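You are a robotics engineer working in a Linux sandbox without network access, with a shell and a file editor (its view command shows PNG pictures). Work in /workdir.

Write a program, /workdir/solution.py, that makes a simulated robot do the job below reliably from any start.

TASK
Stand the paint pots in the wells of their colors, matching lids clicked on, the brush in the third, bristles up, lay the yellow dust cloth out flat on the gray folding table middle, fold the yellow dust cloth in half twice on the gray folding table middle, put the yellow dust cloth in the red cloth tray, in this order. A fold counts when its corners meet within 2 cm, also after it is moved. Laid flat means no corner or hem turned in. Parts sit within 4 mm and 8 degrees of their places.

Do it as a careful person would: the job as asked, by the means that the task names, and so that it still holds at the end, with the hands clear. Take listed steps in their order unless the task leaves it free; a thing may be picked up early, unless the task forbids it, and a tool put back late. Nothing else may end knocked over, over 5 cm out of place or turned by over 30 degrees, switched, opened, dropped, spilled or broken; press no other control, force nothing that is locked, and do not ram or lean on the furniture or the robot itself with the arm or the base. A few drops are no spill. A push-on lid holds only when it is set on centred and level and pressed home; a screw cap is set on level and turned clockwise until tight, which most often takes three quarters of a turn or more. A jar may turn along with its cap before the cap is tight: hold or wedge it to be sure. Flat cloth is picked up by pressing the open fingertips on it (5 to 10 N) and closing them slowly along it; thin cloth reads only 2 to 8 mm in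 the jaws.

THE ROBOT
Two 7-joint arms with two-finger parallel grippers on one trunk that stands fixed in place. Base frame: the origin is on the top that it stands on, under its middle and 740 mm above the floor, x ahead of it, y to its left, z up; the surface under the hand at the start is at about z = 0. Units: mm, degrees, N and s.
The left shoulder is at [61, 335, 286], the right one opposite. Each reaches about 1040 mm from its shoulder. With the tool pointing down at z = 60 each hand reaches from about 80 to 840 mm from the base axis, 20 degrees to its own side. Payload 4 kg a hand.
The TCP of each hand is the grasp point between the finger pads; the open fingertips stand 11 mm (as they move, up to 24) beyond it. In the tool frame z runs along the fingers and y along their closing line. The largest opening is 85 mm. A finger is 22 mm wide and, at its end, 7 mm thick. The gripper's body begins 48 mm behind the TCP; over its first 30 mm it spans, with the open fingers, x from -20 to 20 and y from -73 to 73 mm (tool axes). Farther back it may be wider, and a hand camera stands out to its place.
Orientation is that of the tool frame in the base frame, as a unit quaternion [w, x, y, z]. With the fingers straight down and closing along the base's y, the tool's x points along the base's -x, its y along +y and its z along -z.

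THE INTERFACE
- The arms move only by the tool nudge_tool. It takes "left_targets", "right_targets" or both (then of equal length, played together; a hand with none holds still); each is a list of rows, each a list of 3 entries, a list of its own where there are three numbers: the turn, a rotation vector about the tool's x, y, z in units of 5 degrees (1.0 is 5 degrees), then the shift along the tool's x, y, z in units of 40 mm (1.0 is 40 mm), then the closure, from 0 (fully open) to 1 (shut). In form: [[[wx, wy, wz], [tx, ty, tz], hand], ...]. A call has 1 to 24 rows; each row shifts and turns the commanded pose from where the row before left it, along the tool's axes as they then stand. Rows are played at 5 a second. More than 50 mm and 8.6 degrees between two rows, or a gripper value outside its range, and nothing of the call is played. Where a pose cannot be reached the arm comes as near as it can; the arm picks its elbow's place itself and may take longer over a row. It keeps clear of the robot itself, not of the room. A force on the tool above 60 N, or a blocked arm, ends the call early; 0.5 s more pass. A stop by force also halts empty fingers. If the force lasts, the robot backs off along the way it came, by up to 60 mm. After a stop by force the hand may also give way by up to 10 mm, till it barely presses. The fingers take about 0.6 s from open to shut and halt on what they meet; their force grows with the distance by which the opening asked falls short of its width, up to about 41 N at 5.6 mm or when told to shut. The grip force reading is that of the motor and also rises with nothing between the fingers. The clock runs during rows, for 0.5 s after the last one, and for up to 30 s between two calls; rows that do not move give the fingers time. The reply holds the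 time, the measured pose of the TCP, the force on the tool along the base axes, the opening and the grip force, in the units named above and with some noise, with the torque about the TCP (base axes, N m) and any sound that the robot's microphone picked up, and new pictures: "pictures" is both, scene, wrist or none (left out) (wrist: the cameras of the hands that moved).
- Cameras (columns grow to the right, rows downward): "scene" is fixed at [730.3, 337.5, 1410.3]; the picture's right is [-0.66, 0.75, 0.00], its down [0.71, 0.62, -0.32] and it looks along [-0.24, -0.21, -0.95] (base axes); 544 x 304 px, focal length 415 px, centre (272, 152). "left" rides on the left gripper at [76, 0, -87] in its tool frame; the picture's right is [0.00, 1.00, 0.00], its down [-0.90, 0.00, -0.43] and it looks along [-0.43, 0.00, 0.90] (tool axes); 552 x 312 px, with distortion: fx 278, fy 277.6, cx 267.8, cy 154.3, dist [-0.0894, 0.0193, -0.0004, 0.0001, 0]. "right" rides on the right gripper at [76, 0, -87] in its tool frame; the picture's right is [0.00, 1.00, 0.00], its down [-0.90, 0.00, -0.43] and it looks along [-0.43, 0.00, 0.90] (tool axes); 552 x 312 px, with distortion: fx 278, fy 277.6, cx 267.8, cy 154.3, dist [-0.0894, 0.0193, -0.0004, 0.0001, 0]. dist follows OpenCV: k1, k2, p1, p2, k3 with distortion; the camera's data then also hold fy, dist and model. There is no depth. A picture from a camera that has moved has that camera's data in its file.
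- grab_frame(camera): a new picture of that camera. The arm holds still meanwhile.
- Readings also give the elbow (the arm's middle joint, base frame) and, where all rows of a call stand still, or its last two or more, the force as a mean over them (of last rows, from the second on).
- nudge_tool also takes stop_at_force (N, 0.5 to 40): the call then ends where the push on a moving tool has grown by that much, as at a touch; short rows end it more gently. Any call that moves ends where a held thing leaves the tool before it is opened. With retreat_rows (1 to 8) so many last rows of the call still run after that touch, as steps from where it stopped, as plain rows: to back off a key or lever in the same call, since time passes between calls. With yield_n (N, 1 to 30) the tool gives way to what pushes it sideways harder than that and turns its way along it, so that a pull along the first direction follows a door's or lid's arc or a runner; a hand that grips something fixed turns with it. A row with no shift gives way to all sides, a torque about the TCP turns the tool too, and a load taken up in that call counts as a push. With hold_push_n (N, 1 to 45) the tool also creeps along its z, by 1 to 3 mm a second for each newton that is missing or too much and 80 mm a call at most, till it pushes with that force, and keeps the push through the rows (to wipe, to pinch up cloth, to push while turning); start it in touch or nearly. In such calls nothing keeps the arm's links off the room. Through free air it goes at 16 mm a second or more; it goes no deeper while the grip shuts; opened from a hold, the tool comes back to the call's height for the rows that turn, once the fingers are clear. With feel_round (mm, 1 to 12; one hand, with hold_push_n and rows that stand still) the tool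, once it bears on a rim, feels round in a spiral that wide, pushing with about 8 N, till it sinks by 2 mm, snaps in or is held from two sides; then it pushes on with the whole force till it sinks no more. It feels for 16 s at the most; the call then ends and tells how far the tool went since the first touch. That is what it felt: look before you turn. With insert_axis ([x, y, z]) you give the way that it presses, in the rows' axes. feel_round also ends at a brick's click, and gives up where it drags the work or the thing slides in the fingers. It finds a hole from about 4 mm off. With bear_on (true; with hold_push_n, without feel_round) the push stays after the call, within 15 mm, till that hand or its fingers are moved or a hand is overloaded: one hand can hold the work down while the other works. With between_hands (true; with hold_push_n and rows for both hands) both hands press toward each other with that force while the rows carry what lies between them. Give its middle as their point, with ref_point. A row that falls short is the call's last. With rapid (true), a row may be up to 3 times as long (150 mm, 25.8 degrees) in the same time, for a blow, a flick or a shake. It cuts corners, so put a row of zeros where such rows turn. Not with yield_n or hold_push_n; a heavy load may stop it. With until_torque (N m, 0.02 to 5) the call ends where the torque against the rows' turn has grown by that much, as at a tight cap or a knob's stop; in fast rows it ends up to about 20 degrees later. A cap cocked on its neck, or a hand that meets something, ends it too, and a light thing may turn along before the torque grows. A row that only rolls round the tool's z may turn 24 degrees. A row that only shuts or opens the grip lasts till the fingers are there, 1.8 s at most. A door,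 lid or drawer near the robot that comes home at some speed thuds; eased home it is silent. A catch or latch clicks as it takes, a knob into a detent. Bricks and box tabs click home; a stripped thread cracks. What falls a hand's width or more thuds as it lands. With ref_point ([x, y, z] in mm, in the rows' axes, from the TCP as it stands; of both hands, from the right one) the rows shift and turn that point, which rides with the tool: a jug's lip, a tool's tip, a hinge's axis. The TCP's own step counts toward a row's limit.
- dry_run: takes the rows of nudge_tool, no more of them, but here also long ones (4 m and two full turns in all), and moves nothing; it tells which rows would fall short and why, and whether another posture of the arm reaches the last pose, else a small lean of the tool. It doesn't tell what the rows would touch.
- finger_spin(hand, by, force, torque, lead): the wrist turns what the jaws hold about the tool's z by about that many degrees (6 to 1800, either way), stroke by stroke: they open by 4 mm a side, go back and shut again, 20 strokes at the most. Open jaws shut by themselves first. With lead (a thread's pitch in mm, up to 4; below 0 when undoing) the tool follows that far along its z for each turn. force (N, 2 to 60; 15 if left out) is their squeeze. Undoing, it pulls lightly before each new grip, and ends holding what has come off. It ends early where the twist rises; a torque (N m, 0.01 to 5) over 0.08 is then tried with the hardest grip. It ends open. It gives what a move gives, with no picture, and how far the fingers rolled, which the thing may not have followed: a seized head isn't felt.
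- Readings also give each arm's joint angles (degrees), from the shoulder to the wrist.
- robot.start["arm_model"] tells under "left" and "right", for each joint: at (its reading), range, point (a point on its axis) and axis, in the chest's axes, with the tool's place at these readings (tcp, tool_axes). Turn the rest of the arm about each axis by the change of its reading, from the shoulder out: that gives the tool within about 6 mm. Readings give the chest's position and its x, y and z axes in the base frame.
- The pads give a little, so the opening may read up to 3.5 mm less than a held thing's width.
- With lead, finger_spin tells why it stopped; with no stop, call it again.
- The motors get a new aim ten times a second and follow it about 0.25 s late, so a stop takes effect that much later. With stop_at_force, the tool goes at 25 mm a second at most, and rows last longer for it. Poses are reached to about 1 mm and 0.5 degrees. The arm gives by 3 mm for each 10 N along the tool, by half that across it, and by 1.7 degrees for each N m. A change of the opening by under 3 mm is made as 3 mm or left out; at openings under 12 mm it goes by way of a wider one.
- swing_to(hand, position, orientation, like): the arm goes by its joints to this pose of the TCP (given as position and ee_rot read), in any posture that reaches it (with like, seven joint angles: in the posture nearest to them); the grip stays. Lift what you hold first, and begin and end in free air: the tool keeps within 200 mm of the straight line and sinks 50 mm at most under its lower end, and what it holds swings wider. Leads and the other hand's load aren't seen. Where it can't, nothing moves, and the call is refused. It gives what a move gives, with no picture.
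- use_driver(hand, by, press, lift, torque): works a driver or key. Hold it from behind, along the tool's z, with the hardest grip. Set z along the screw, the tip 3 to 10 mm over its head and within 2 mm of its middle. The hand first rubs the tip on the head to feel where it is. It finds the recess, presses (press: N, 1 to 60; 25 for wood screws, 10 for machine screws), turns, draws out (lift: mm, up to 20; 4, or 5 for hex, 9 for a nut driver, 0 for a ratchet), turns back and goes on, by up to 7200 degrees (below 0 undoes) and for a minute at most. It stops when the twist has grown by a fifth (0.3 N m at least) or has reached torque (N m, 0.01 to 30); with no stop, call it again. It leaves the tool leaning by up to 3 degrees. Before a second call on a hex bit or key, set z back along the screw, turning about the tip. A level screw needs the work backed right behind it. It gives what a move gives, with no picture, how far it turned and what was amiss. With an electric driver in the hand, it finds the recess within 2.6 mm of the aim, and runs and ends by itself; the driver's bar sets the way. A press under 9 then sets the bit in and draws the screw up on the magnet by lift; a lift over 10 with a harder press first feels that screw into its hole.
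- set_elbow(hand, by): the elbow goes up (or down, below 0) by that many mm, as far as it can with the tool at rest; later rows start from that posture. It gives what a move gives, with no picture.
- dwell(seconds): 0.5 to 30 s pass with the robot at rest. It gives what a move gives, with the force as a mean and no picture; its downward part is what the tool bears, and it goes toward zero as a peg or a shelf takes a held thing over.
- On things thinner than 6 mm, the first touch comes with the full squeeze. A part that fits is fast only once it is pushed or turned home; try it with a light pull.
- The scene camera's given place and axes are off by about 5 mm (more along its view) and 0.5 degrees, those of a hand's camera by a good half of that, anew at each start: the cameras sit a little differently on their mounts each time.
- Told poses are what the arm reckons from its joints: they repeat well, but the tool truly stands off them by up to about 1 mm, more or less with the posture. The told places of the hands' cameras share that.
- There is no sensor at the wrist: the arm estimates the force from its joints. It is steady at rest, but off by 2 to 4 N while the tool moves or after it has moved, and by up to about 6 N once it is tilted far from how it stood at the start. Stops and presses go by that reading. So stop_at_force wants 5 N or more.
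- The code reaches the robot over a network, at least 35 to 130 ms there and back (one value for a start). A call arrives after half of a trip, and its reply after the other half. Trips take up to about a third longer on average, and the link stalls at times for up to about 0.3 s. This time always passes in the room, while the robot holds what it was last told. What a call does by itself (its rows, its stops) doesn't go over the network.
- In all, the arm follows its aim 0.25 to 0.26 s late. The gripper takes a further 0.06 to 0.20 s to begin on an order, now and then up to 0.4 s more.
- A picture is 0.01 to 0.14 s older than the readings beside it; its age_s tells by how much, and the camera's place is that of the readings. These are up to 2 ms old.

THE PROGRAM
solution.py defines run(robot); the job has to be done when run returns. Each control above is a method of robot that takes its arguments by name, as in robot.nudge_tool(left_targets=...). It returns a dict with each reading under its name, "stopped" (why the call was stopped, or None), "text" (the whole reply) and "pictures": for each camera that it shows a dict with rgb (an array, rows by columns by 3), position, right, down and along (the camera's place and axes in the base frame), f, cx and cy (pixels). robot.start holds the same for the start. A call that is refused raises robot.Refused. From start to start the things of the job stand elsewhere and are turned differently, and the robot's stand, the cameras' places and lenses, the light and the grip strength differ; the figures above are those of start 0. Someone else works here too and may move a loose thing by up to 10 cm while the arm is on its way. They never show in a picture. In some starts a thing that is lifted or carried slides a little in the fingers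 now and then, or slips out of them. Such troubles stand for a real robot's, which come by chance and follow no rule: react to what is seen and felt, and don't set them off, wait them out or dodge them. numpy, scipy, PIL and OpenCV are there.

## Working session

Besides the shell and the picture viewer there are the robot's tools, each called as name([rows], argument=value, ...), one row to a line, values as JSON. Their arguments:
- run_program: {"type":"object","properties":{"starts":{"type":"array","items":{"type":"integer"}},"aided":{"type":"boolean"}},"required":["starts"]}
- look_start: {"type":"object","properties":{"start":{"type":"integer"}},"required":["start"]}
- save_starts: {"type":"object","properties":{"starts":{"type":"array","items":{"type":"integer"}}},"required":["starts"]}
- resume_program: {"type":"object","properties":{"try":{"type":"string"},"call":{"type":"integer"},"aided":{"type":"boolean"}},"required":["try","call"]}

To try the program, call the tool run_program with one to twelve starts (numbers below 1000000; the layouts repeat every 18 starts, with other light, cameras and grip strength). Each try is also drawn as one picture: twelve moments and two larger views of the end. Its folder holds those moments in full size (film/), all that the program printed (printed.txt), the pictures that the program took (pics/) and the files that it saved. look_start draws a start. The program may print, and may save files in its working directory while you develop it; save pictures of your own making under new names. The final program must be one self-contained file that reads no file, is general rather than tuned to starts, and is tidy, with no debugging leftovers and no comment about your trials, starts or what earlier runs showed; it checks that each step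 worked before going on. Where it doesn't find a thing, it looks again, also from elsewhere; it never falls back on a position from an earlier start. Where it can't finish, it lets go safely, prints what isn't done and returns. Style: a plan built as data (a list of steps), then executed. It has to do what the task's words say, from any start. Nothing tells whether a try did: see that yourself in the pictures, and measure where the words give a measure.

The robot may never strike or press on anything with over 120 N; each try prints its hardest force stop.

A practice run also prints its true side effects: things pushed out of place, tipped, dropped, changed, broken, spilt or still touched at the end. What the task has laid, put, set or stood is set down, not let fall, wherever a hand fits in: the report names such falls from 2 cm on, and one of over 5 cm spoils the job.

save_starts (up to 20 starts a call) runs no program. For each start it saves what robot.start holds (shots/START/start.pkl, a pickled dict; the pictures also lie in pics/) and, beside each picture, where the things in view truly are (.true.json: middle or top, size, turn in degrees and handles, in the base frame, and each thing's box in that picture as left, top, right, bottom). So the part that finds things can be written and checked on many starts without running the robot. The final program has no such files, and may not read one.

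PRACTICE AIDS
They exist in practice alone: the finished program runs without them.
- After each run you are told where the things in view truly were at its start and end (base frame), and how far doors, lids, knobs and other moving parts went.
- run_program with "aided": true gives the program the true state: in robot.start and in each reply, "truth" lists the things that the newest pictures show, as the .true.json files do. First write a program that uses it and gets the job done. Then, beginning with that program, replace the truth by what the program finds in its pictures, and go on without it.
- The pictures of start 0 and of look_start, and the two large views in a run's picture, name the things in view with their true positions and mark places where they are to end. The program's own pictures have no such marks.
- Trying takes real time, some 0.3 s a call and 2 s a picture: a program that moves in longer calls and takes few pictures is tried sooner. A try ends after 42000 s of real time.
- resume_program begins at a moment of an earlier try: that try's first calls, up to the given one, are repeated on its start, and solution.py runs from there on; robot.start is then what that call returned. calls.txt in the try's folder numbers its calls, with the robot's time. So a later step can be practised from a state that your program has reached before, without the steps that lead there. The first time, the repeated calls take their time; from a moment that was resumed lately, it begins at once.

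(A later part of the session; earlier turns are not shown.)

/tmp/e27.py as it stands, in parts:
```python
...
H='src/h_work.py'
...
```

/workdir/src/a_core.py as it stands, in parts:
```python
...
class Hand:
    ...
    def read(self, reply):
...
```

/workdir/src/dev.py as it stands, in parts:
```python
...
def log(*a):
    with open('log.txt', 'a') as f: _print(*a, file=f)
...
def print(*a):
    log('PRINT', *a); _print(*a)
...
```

```bash
cd /workdir; cat lib.py | head -40; grep -n "SECOND_" old/src_031/h_work.py | head -4; awk '/pinch F2/{c++} {a[NR]=$0} /pinch F2/&&c==1{for(i=NR-26;i<=NR+1;i++) print substr(a[i],1,210); exit}' runs/031_start143/log.txt
```

```text
import glob,pickle,numpy as np,cv2
from mont import mont
exec(''.join(open(f).read() for f in sorted(glob.glob('/workdir/src/[a-z]_*.py'))))
np.set_printoptions(precision=2,suppress=True,linewidth=200)
STARTS=(12,28,48,46,84,64,120,138,156,174,192,210)
def shots(run,s): return pickle.load(open(f'/workdir/runs/{run}_start{s}/shots.pkl','rb'))
def gray_of(S):
    sh=S[0]; v=View(sh['pic'],85,np.zeros(6),np.ones(3)); g,_,ok=v.plan(0,(500,340),140,5); return np.median(sample(v.rgb,v.pixels(np.dstack([g,0*g[...,0]])))[ok],0)
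def view_of(sh,gray,mount=np.zeros(6)): return View(sh['pic'],sh['opening'][sh['camera']],mount,gray)
def canvas(v,k=2,gain=110): return cv2.resize(np.clip(v.light[...,::-1]*gain,0,255).astype('u1'),None,fx=k,fy=k,interpolation=cv2.INTER_CUBIC)
def dots(im,px,col=(255,0,0),k=2,r=1):
    for p in np.reshape(px,(-1,2)): cv2.circle(im,tuple(np.round(((p+.5)*k-.5)*16).astype(int).tolist()),r*16,col,-1,cv2.LINE_AA,4)
def all_parts(): return [Pot('green paint pot','green'),Pot('cream paint pot','cream'),Lid('green pot lid','green'),Lid('cream pot lid','cream'),Brush('stubby touch-up brush','handle')]
def layout(n):
    import json; T={}
    for f in glob.glob(f'/workdir/shots/{n%18}/**/*.true.json',recursive=True):
        d=json.load(open(f)); d=d if isinstance(d,list) else d.get('things',d)
        for t in d: T[t['name']]=t
    return T
def sheet_img(sh,label='',half=230,res=1.15,C=None,extra=None):
    c=sh.centre; g=np.arange(-half,half,res); X,Y=np.meshgrid(c[0]-g,c[1]-g,indexing='ij'); v=sh.view
    im=np.clip(sample(v.light,v.pixels(np.dstack([X,Y,0*X+2])))[...,::-1]*140,0,255).astype('u1').copy()
    to=lambda p:(int(round((c[1]-p[1]+half)/res)),int(round((c[0]-p[0]+half)/res)))
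    for p in sh.outline[::5]: cv2.circle(im,to(p),0,(0,0,255),-1)
    for k,p in enumerate(C if C is not None else []): cv2.circle(im,to(p),2,(255,0,0),-1); cv2.putText(im,str(k),to(np.array(p[:2])+(-12,0)),0,.4,(255,255,255))
    cv2.putText(im,label,(3,12),0,.45,(255,255,0),1)
    return im,to
def load(run,s):
    out=[]
    with open(f'/workdir/runs/{run}_start{s}/shots.pk','rb') as f:
        while True:
            try: out.append(pickle.load(f))
            except EOFError: break
    for sh in out:
        if sh['gray'] is None and len(out)>1: sh['gray']=out[1]['gray']
    return out
def seen(sh): return View(sh['pic'],sh['opening'][sh['camera']],sh['mount'],sh['gray'])
def starts_of(run): return sorted(int(d.split('start')[1]) for d in glob.glob(f'/workdir/runs/{run}_start*') if d.split('start')[1].isdigit())
18:    SECOND_INSETS, SECOND_FORCE, SECOND_BIAS = ((30, 14), (36, 14), (36, 14)), 14, 3.5
19:    SECOND_LEAN = (-12, -24, -34, -38, -38, -38, -38)
212:        return self.middle_hold(a, b, CLOTH[1], self.SECOND_INSETS[self.rounds % 3], FULL_OPEN, lean=self.SECOND_LEAN,
213:                                bias=self.SECOND_BIAS, rear=-5 * across(unit(b - a)), after=turn_to_edge)
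     l 174.6 57.7 247.5 8.5 25.2 3.8 85.1 | err 0.0 0.7 -1.3 -0.5 | F 0.1 -1.6 0.9 | T 0.23 -0.03 0.12 | q 110 4 18 120 27 63 -114
[502.2] look<see<g rows 1 real 3  
     l 175.0 57.5 247.3 8.8 25.1 4.0 85.1 | err 0.4 0.5 -1.5 -0.2 | F 0.2 -1.3 0.6 | T 0.17 -0.04 0.13 | q 110 4 18 120 27 63 -114
SHOT 57 look<see<g CLOTH [[222, 222, 3], [149, -40, 2], [154, -37, 1], [224, 229, 1]] open 0.52 top 8.0
EV 502 see [275,167,276,164] w1.2 c2.0 | n57 open 0.52 top 8 z [3,2,1,1] 03:8 12:6
[507.3] go<draw_near<travel rows 6 real 16  
     l 330.4 49.0 143.8 -16.2 -3.5 1.1 85.1 | err 0.5 -0.2 0.1 -0.3 | F -0.6 -0.7 2.8 | T 0.37 -0.06 -0.02 | q 38 26 -10 108 3 50 -32
[515.5] go<travel<press rows 30 real 35  
     l 330.5 49.6 144.8 -16.1 -3.6 1.2 85.1 | err 0.6 0.4 1.1 -0.2 | F 0.7 -1.0 -0.1 | T 0.14 -0.09 -0.02 | q 37 26 -11 108 4 51 -33
     r 219.5 79.7 143.0 164.4 3.9 -1.3 82.8 | err -1.0 -0.7 -0.7 0.2 | F 0.3 -1.8 -1.3 | T -0.14 0.11 -0.19 | q 42 37 -46 101 36 58 62
[517.1] ELBOW  left [ 37.  26. -11. 108.   4.  51. -33.] -> [ 37.  26. -11. 108.   4.  51. -33.] right [ 42.  37. -46. 101.  36.  58.  62.] -> [ 55.  31. -25. 101.  21.  52.  75.]
[519.0] play_out<_outed<press rows 3 real 7  
     r 218.9 79.7 26.7 164.4 3.9 -1.3 82.8 | err -1.6 -0.7 -1.0 0.2 | F 0.0 -0.1 1.3 | T 0.04 -0.04 -0.20 | q 60 43 -17 107 28 35 68
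     l 329.8 48.9 27.3 -16.1 -3.6 1.2 85.1 | err -0.1 -0.3 -0.4 -0.2 | F 0.3 -1.5 4.0 | T 0.25 -0.06 -0.06 | q 39 39 -8 114 6 31 -35
[520.0] play_out<_outed<press rows 2 real 15  
     r 220.8 80.4 14.7 164.4 3.9 -1.3 82.8 | err 0.3 0.0 0.0 0.2 | F 1.0 -1.2 1.9 | T -0.15 0.02 -0.15 | q 60 44 -16 107 29 33 67
     l 330.9 49.6 14.6 -16.1 -3.6 1.2 85.1 | err 1.0 0.4 -0.1 -0.2 | F -0.5 -1.4 3.8 | T 0.29 -0.11 -0.03 | q 39 41 -8 114 7 29 -35
[521.3] bear_down<press<pinch rows 4 real 31 {'hold_push_n': 14} 
     r 220.8 80.0 13.5 164.5 3.6 -0.8 84.4 | err 1.4 2.8 -1.2 0.3 | F 2.2 -1.0 13.3 | T -0.24 0.36 -0.23 | q 60 44 -16 108 29 32 68
     l 330.5 49.6 13.0 -16.1 -3.8 1.1 85.7 | err 2.6 -1.7 -1.7 -0.2 | F 2.0 -0.7 13.9 | T 0.04 0.02 0.01 | q 39 41 -8 114 7 29 -35
[528.1] slide_jaws<pinch<g rows 5 real 147 {'hold_push_n': 14} 
     r 220.6 80.2 26.6 164.4 3.7 -1.2 3.6 | err -0.4 0.3 8.8 -0.1 | F 2.3 -0.7 14.5 | T 0.03 0.07 -0.14 | q 59 43 -18 107 28 35 68
     l 329.2 50.4 26.7 -16.0 -4.0 1.4 6.8 | err -1.0 0.7 9.7 0.1 | F -1.2 -0.7 14.5 | T 0.16 0.16 -0.04 | q 39 39 -8 114 6 32 -35
[529.4] play_out<_outed<rise_to rows 3 real 16  
     r 219.3 77.4 48.3 164.2 3.5 -1.8 3.6 | err -1.6 -2.7 -1.6 -0.1 | F 0.5 -2.1 -2.9 | T -0.27 0.18 -0.07 | q 58 40 -20 106 27 39 69
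     l 328.4 51.9 49.0 -16.0 -4.2 1.5 4.0 | err -0.5 1.4 -0.9 -0.0 | F 0.9 0.3 0.9 | T -0.00 -0.10 0.05 | q 38 36 -9 113 6 35 -34
EV 529 pinch F2 [3.6 4. ] rl o85  span 113 cost 3 at [270  70] c60 
```

```bash
cd /workdir; cat > t_slip.py <<'E'
import re,glob,ast,numpy as np
np.set_printoptions(precision=0,suppress=True,linewidth=220)
rows=[]
for run in ('026','027','028','030','031'):
  for d in sorted(glob.glob(f'runs/{run}_start*')):
    try: L=open(d+'/log.txt').read().split('\n')
    except: continue
    for i,l in enumerate(L):
        if l.startswith('EV') and 'pinch F2' in l and 'o85' in l:
            def hands(tag):
                j=max(k for k in range(i) if tag in L[k] and L[k].startswith('['))
                out=[]
                for k in (j+1,j+2):
                    f=L[k].split('|'); p=np.array(f[0].split()[1:],float); out.append((L[k].split()[0],p,np.array(f[2].split()[1:],float),np.array(f[3].split()[1:],float)))
                return j,out
            try: j,H=hands('bear_down'); j2,H2=hands('slide_jaws')
            except Exception as e: continue
            def C(l): return np.array(ast.literal_eval(l.split('CLOTH ')[1].split(' open')[0]),float)
            prev=[k for k in range(j) if L[k].startswith('SHOT') and 'CLOTH' in L[k]][-1]
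            retry='wings' in L[prev]
            nxt=[k for k in range(j2,min(len(L),i+6)) if L[k].startswith('SHOT') and 'CLOTH' in L[k]]
            if not nxt or retry: continue
            A,B=C(L[prev]),C(L[nxt[0]])
            top=[0,1] if A[[0,1],2].sum()>A[[2,3],2].sum() else [3,2]
            bot=[3,2] if top==[0,1] else [0,1]
            u=A[top[1],:2]-A[top[0],:2]; u/=np.linalg.norm(u)
            name,p,F,T=H[0]; p2=H2[0][1]; n=np.array([-u[1],u[0]]); n*=np.sign((H[1][1][:2]-p[:2])@n)
            tip=p[:2]+np.radians(p[4:6])*11; tip2=p2[:2]+np.radians(p2[4:6])*24
            off=[(tip-A[k,:2].mean(0))@u for k in (top,bot)]; ins=[(tip-A[k,:2].mean(0))@n for k in (top,bot)]
            lens=[np.linalg.norm(A[k[0],:2]-A[k[1],:2]) for k in (top,bot)]
            mv=lambda k:[(B[k[0],:2]-A[k[0],:2])@u,-(B[k[1],:2]-A[k[1],:2])@u]
            mt,mb=np.array(mv(top)),np.array(mv(bot))
            ang=np.degrees(np.arcsin(np.array([np.cos(np.radians(p[3])),np.sin(np.radians(p[3]))])@u))
            res=''
            for k in range(i,min(len(L),i+120)):
                if 'put_back' in L[k] and L[k].startswith('EV'): res='REJ'; break
                m=re.search(r'see .*SPREAD (\d+)',L[k])
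                if m: res=m.group(1); break
            rows.append((max(mt-mb),f"{run}/{d.split('start')[1]:4s}{name} off {off[0]:4.0f}{off[1]:4.0f} ins {ins[0]:3.0f}{ins[1]:3.0f} len {lens[0]:.0f} {lens[1]:.0f} tilt {p[4:6]@u:4.1f} {p[4:6]@n:5.1f} ang {ang:4.1f} drift {(tip2-tip)@u:4.1f} Fu {F[:2]@u:4.1f} {H2[0][2][:2]@u:4.1f} z {p[2]:.1f} {p2[2]:.1f} o {p2[6]:.1f} top {mt} slip {mt-mb} {l.split('F2 ')[1].split(']')[0]}] {res}"))
for r in sorted(rows): print(r[1])
E
python3 t_slip.py
```

```text
028/100 r off    5   8 ins  37 40 len 263 265 tilt -0.1   3.8 ang -1.5 drift  1.0 Fu -0.8  1.5 z 12.6 26.5 o 12.7 top [40. 46.] slip [-1. -4.] [12.5  3.6] REJ
031/143 l off   -1  -1 ins  26 28 len 266 276 tilt  0.1  -0.2 ang -0.1 drift  0.8 Fu  1.8  1.2 z 12.8 26.6 o 6.1 top [34. 44.] slip [-1. -1.] [5.5 6.5] 23
028/97  r off    2   4 ins  15 14 len 268 278 tilt -0.2   3.7 ang  0.5 drift -1.7 Fu  2.1 -0.7 z 13.8 27.7 o 4.7 top [49. 29.] slip [-0. -1.] [4.3 4.7] 18
030/130 r off    5   6 ins  19 17 len 272 278 tilt -0.5   3.7 ang  2.0 drift -1.0 Fu -0.8 -0.8 z 14.1 27.5 o 4.9 top [49. 28.] slip [-0. -0.] [4.9 3.6] 
028/100 r off    6   6 ins  37 37 len 272 277 tilt  0.3   3.9 ang -1.5 drift -0.2 Fu -1.3 -1.9 z 13.6 26.8 o 7.5 top [48. 28.] slip [ 0. -3.] [3.9 3.6] REJ
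028/103 r off    5   2 ins  38 36 len 272 276 tilt  0.1   3.6 ang -0.2 drift -0.1 Fu -1.6 -3.0 z 13.2 26.9 o 6.4 top [50. 33.] slip [0. 0.] [4.4 3.2] 17
028/99  r off    8   4 ins  14 16 len 273 278 tilt -0.2   3.9 ang -0.2 drift  0.0 Fu -0.3 -1.9 z 13.1 27.7 o 8.4 top [50. 45.] slip [ 0. -1.] [4.9 3.4] 11
030/124 r off    4   4 ins  16 16 len 272 275 tilt -0.0   3.6 ang -0.2 drift -0.7 Fu -0.3 -1.9 z 14.0 27.4 o 6.7 top [46. 32.] slip [0. 0.] [4.1 3.5] 15
030/123 r off    1   6 ins  13 13 len 273 278 tilt -0.0  -0.2 ang  0.8 drift -0.4 Fu -1.8  1.9 z 13.2 27.3 o 4.3 top [47. 31.] slip [-3.  0.] [4.3 6.5] REJ
030/131 r off   -6  -6 ins  14 13 len 273 278 tilt -0.1  -0.1 ang -1.3 drift -2.0 Fu  0.1 -2.3 z 13.2 26.9 o 7.0 top [49. 39.] slip [1. 1.] [6.7 3.8] 33
030/136 r off    3   2 ins  19 16 len 273 271 tilt -0.3   3.8 ang  0.6 drift -1.0 Fu -1.2 -1.1 z 13.9 27.1 o 6.8 top [48. 28.] slip [ 1. -0.] [6.4 2.8] REJ
028/107 r off    6   3 ins  35 34 len 272 275 tilt  0.2   4.0 ang -0.3 drift  0.1 Fu -1.7 -2.1 z 13.3 27.7 o 7.3 top [49. 43.] slip [ 1. -2.] [4.3 4.3] 11
030/135 r off    5   6 ins  15 15 len 274 277 tilt -0.3   4.0 ang  1.4 drift  0.4 Fu  0.1 -1.1 z 13.5 27.7 o 9.9 top [52. 43.] slip [0. 1.] [6.1 4.5] REJ
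028/109 r off   -1  -3 ins  38 37 len 274 274 tilt -0.0   3.7 ang  0.1 drift -1.3 Fu  0.8  0.0 z 13.1 26.7 o 4.5 top [33. 50.] slip [-3.  1.] [4.5 3.5] 17
028/103 r off    4   4 ins  39 40 len 252 252 tilt -0.1   4.0 ang -1.2 drift -0.9 Fu -2.2 -2.2 z 13.3 26.9 o 13.6 top [52. 43.] slip [1. 1.] [8.1 3.2] 22
031/142 r off    5   5 ins  36 35 len 270 278 tilt  0.2   3.8 ang -1.6 drift  1.0 Fu -1.5 -0.1 z 13.6 27.6 o 10.0 top [52. 43.] slip [ 1. -3.] [4.4 5.2] 14
030/125 r off   -7  -2 ins  19 19 len 277 277 tilt  0.1   3.7 ang  0.3 drift  1.0 Fu  0.8  0.7 z 13.5 27.0 o 4.8 top [30. 45.] slip [-2.  1.] [4.8 3.9] REJ
028/100 r off  -13  -3 ins  36 36 len 239 253 tilt  0.4   3.6 ang -1.7 drift  1.0 Fu  0.2  2.4 z 12.9 26.5 o 6.5 top [43. 57.] slip [ 1. -0.] [4.4 3.9] 24
028/98  r off    3   6 ins  37 35 len 273 271 tilt -0.0   4.0 ang -0.0 drift  0.0 Fu -1.6 -1.5 z 12.9 26.7 o 4.3 top [47. 30.] slip [0. 1.] [4.3 4. ] 13
028/109 r off   -3  -7 ins  37 36 len 273 274 tilt  0.0   3.9 ang  0.1 drift  1.1 Fu  1.7  3.8 z 13.2 26.8 o 5.6 top [29. 51.] slip [1. 1.] [4.8 3.5] 20
031/145 r off    5   1 ins  36 36 len 272 279 tilt  0.1   4.1 ang -0.9 drift  0.7 Fu -0.4 -0.8 z 13.6 26.7 o 6.0 top [48. 35.] slip [0. 2.] [3.2 4.4] REJ
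030/137 r off    6   6 ins  18 14 len 271 277 tilt -0.3   4.0 ang  0.2 drift -2.4 Fu -0.5 -3.0 z 13.7 27.1 o 4.7 top [52. 27.] slip [ 2. -2.] [4.7 2.9] REJ
028/104 r off   -8  -3 ins  17 17 len 274 277 tilt -0.1   4.1 ang  0.9 drift  0.6 Fu  0.7  2.3 z 13.4 26.9 o 7.2 top [28. 53.] slip [1. 2.] [3.6 2.8] REJ
028/101 r off    6   2 ins  14 14 len 272 273 tilt  0.0   3.9 ang -0.6 drift -1.6 Fu -1.6 -3.8 z 13.4 26.7 o 4.8 top [46. 33.] slip [ 2. -2.] [4.8 3.7] 13
031/147 r off   13   5 ins  40 42 len 264 277 tilt  0.1   9.8 ang -0.9 drift  1.9 Fu  1.2  5.1 z 12.8 27.2 o 8.0 top [47. 39.] slip [ 3. -1.] [4.5 3.2] 15
030/136 r off    6   7 ins  16 17 len 270 279 tilt -0.0   4.2 ang -1.9 drift -0.8 Fu  0.7  0.0 z 13.7 26.9 o 5.2 top [43. 35.] slip [1. 3.] [4.4 6. ] 31
028/103 r off    4   2 ins  37 37 len 275 277 tilt -0.2   3.6 ang -0.8 drift  0.1 Fu -2.4 -2.3 z 13.3 26.4 o 3.9 top [51. 35.] slip [ 3. -1.] [3.9 6.4] REJ
028/98  r off    3   3 ins  38 37 len 275 280 tilt -0.1   4.0 ang -0.6 drift  0.1 Fu -2.7  0.2 z 12.6 26.8 o 12.4 top [53. 32.] slip [ 3. -2.] [4.3 3.7] 16
028/97  r off    5   4 ins  20 15 len 274 273 tilt -0.2   3.7 ang -0.3 drift -0.4 Fu  0.1  0.6 z 13.9 27.6 o 6.8 top [51. 43.] slip [3. 1.] [4.7 5.3] 10
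028/104 r off   -8  -3 ins  23 23 len 238 245 tilt  0.2   4.3 ang  0.7 drift  2.2 Fu  1.6  3.6 z 13.4 26.7 o 4.4 top [26. 53.] slip [ 5. -1.] [4.4 3.6] 42
028/106 r off   -9  -3 ins  15 15 len 254 268 tilt  0.0   3.8 ang  1.2 drift -0.0 Fu  0.2 -1.8 z 13.7 27.1 o 4.8 top [36. 45.] slip [5. 2.] [4.4 4. ] 50
030/137 r off    6   2 ins  18 14 len 277 270 tilt -0.1   4.0 ang -0.6 drift -0.3 Fu -0.4 -1.5 z 13.2 27.2 o 4.7 top [48. 30.] slip [ 5. -0.] [4.7 3.6] 24
028/99  r off   10   5 ins  18 15 len 267 274 tilt -0.2   4.1 ang -0.9 drift -1.1 Fu -1.2 -1.6 z 13.2 26.8 o 8.0 top [47. 41.] slip [-0.  5.] [5.7 3.4] 24
030/139 r off    5   6 ins  14 15 len 269 277 tilt -0.0   4.2 ang -0.5 drift -0.8 Fu  1.2 -0.1 z 14.1 27.3 o 4.0 top [44. 30.] slip [ 7. -1.] [4.  3.2] 35
030/128 l off   -3  -4 ins  13 13 len 272 276 tilt -0.2   0.4 ang -1.3 drift  1.4 Fu  0.7  2.4 z 13.0 26.4 o 4.1 top [34. 43.] slip [-1.  7.] [4.1 4.3] REJ
030/125 r off   -7  -4 ins  17 17 len 274 272 tilt  0.1   3.8 ang  0.0 drift  2.3 Fu -0.1  4.2 z 13.4 26.9 o 5.9 top [40. 45.] slip [7. 1.] [5.3 3.6] REJ
028/101 r off    2   2 ins  15  8 len 274 277 tilt -0.0   3.8 ang -0.4 drift -0.8 Fu -0.6 -4.7 z 13.2 26.8 o 4.8 top [48. 40.] slip [7. 0.] [4.8 6. ] 17
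028/100 r off  -10  -2 ins  36 37 len 271 276 tilt  0.4   3.9 ang -1.2 drift  1.0 Fu  2.7  1.5 z 13.2 26.8 o 8.3 top [44. 48.] slip [7. 2.] [3.9 3.9] REJ
028/106 r off   -6  -2 ins  14 14 len 274 277 tilt  0.3   3.7 ang  2.1 drift  1.6 Fu  1.1  3.2 z 14.0 27.1 o 4.4 top [31. 50.] slip [8. 4.] [4.4 4. ] REJ
031/148 r off    3   6 ins  36 34 len 273 277 tilt -0.2   3.7 ang  0.3 drift -0.9 Fu -1.4  0.4 z 13.2 26.5 o 3.2 top [51. 31.] slip [10.  1.] [3.2 3.6] REJ
031/140 r off    7   6 ins  36 36 len 271 275 tilt -0.2   3.7 ang -0.4 drift -1.5 Fu  0.8 -1.5 z 12.9 26.7 o 4.0 top [49. 48.] slip [-1. 11.] [4.  3.5] 19
031/143 r off    1   7 ins  38 36 len 272 275 tilt -0.2   3.7 ang  0.1 drift -0.0 Fu  0.4  0.1 z 13.5 26.6 o 3.6 top [49. 31.] slip [12.  1.] [3.6 4. ] REJ
031/144 r off    4   0 ins  36 31 len 274 277 tilt -0.1   3.9 ang  0.8 drift -0.6 Fu -0.0 -0.9 z 13.1 26.7 o 6.3 top [48. 62.] slip [ 2. 12.] [4.  4.3] 23
028/109 r off    6   4 ins  35 35 len 271 278 tilt -0.1   3.8 ang -0.3 drift -1.3 Fu -1.9 -3.8 z 13.6 26.7 o 8.0 top [50. 30.] slip [-1. 13.] [3.2 3.5] REJ
028/104 r off   -6  -3 ins  17 15 len 268 276 tilt  0.1   3.6 ang  0.9 drift -0.5 Fu  1.2  2.0 z 13.2 26.9 o 5.2 top [47. 47.] slip [13. -1.] [4.8 3.6] 35
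031/144 r off    3   6 ins  37 35 len 274 276 tilt  0.0   4.0 ang -0.1 drift  1.0 Fu  0.5  1.4 z 12.7 26.5 o 4.3 top [47. 33.] slip [13. -0.] [4.3 3.3] 23
031/148 r off    3   4 ins  35 37 len 272 276 tilt  0.1   3.9 ang  0.0 drift  0.4 Fu -0.2  0.5 z 12.9 26.6 o 7.1 top [48. 29.] slip [16. -1.] [3.2 3.6] REJ
028/109 r off   10   4 ins  36 37 len 248 262 tilt -0.1   4.1 ang  1.0 drift  1.0 Fu -1.5  0.7 z 12.9 26.4 o 3.5 top [62. 28.] slip [18. -0.] [3.5 3.5] REJ
028/108 l off    5   2 ins  15 10 len 273 272 tilt  0.0   0.2 ang -0.6 drift  0.4 Fu -2.2 -1.4 z 13.1 26.8 o 6.5 top [45. 61.] slip [ 3. 21.] [4.  2.9] REJ
031/143 l off   -2  -3 ins  38 30 len 273 276 tilt -0.0   3.9 ang -0.2 drift -0.1 Fu  0.2  1.7 z 13.0 26.6 o 5.5 top [34. 69.] slip [-1. 22.] [5.1 3.6] 69
```

```bash
cd /workdir && ls && wc -l src/*.py old/src_031/*.py && cat build.sh
```

```text
build.sh
close.py
data.pk
ev.sh
ev2.sh
ev3.sh
ev4.sh
fake.py
halves.pk
heaps.pk
lays.pk
lib.py
log.txt
mont.py
mounts013.pkl
off.py
old
pics
raw.py
runs
shots
show.py
solution.py
src
start0
t_box.py
t_corn.py
t_corner.py
t_cz.py
t_data.py
t_edge.py
t_el.py
t_exp.py
t_f1.py
t_f1p.py
t_f2.py
t_f2b.py
t_f3.py
t_f4.py
t_f5.py
t_f6.py
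t_f7.py
t_f8.py
t_f9.py
t_fake.py
t_fall.py
t_fall2.py
t_fall3.py
t_first.py
t_fit.py
t_flat.py
t_flip.py
t_gap.py
t_h.py
t_half.py
t_heap.py
t_heaps.py
t_hems.py
t_hh.py
t_hv.py
t_k.py
t_l2.py
t_lays.py
t_near.py
t_o.py
t_p2.py
t_p3.py
t_post.py
t_read.py
t_seek.py
t_seq.py
t_shots.py
t_sides.py
t_slack.py
t_slip.py
t_stroke.py
t_swivel.py
t_taut.py
t_tens.py
t_time.py
t_tips.py
t_tips2.py
t_top.py
t_top2.py
t_up.py
t_wing.py
t_x.py
t_zoom.py
tips.pk
v
   278 src/a_core.py
   382 src/b_plan.py
   184 src/c_sight.py
   320 src/d_things.py
    58 src/dev.py
    95 src/dev2.py
   429 src/e_parts.py
   174 src/f_sheet.py
   491 src/g_cloth.py
   411 src/h_work.py
    65 src/i_main.py
    94 src/x1.py
   126 src/x10.py
    83 src/x11.py
     9 src/x12.py
     4 src/x13.py
    38 src/x14.py
    42 src/x15.py
    77 src/x2.py
   127 src/x3.py
    85 src/x4.py
   135 src/x5.py
   183 src/x6.py
    17 src/x7.py
     5 src/x8.py
   127 src/x9.py
   278 old/src_031/a_core.py
   382 old/src_031/b_plan.py
   184 old/src_031/c_sight.py
   320 old/src_031/d_things.py
    58 old/src_031/dev.py
    77 old/src_031/dev2.py
   429 old/src_031/e_parts.py
   170 old/src_031/f_sheet.py
   419 old/src_031/g_cloth.py
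   336 old/src_031/h_work.py
    65 old/src_031/i_main.py
    94 old/src_031/x1.py
   126 old/src_031/x10.py
    83 old/src_031/x11.py
     9 old/src_031/x12.py
     4 old/src_031/x13.py
    38 old/src_031/x14.py
    77 old/src_031/x2.py
   127 old/src_031/x3.py
    85 old/src_031/x4.py
   135 old/src_031/x5.py
   183 old/src_031/x6.py
    17 old/src_031/x7.py
     5 old/src_031/x8.py
   127 old/src_031/x9.py
  7867 total
#!/bin/bash
# usage: build.sh [extra files...]
cd /workdir; cat src/[a-z]_*.py "$@" > solution.py; python3 -c "import ast;ast.parse(open('solution.py').read())"
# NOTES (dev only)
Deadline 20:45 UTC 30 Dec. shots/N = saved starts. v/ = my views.
```

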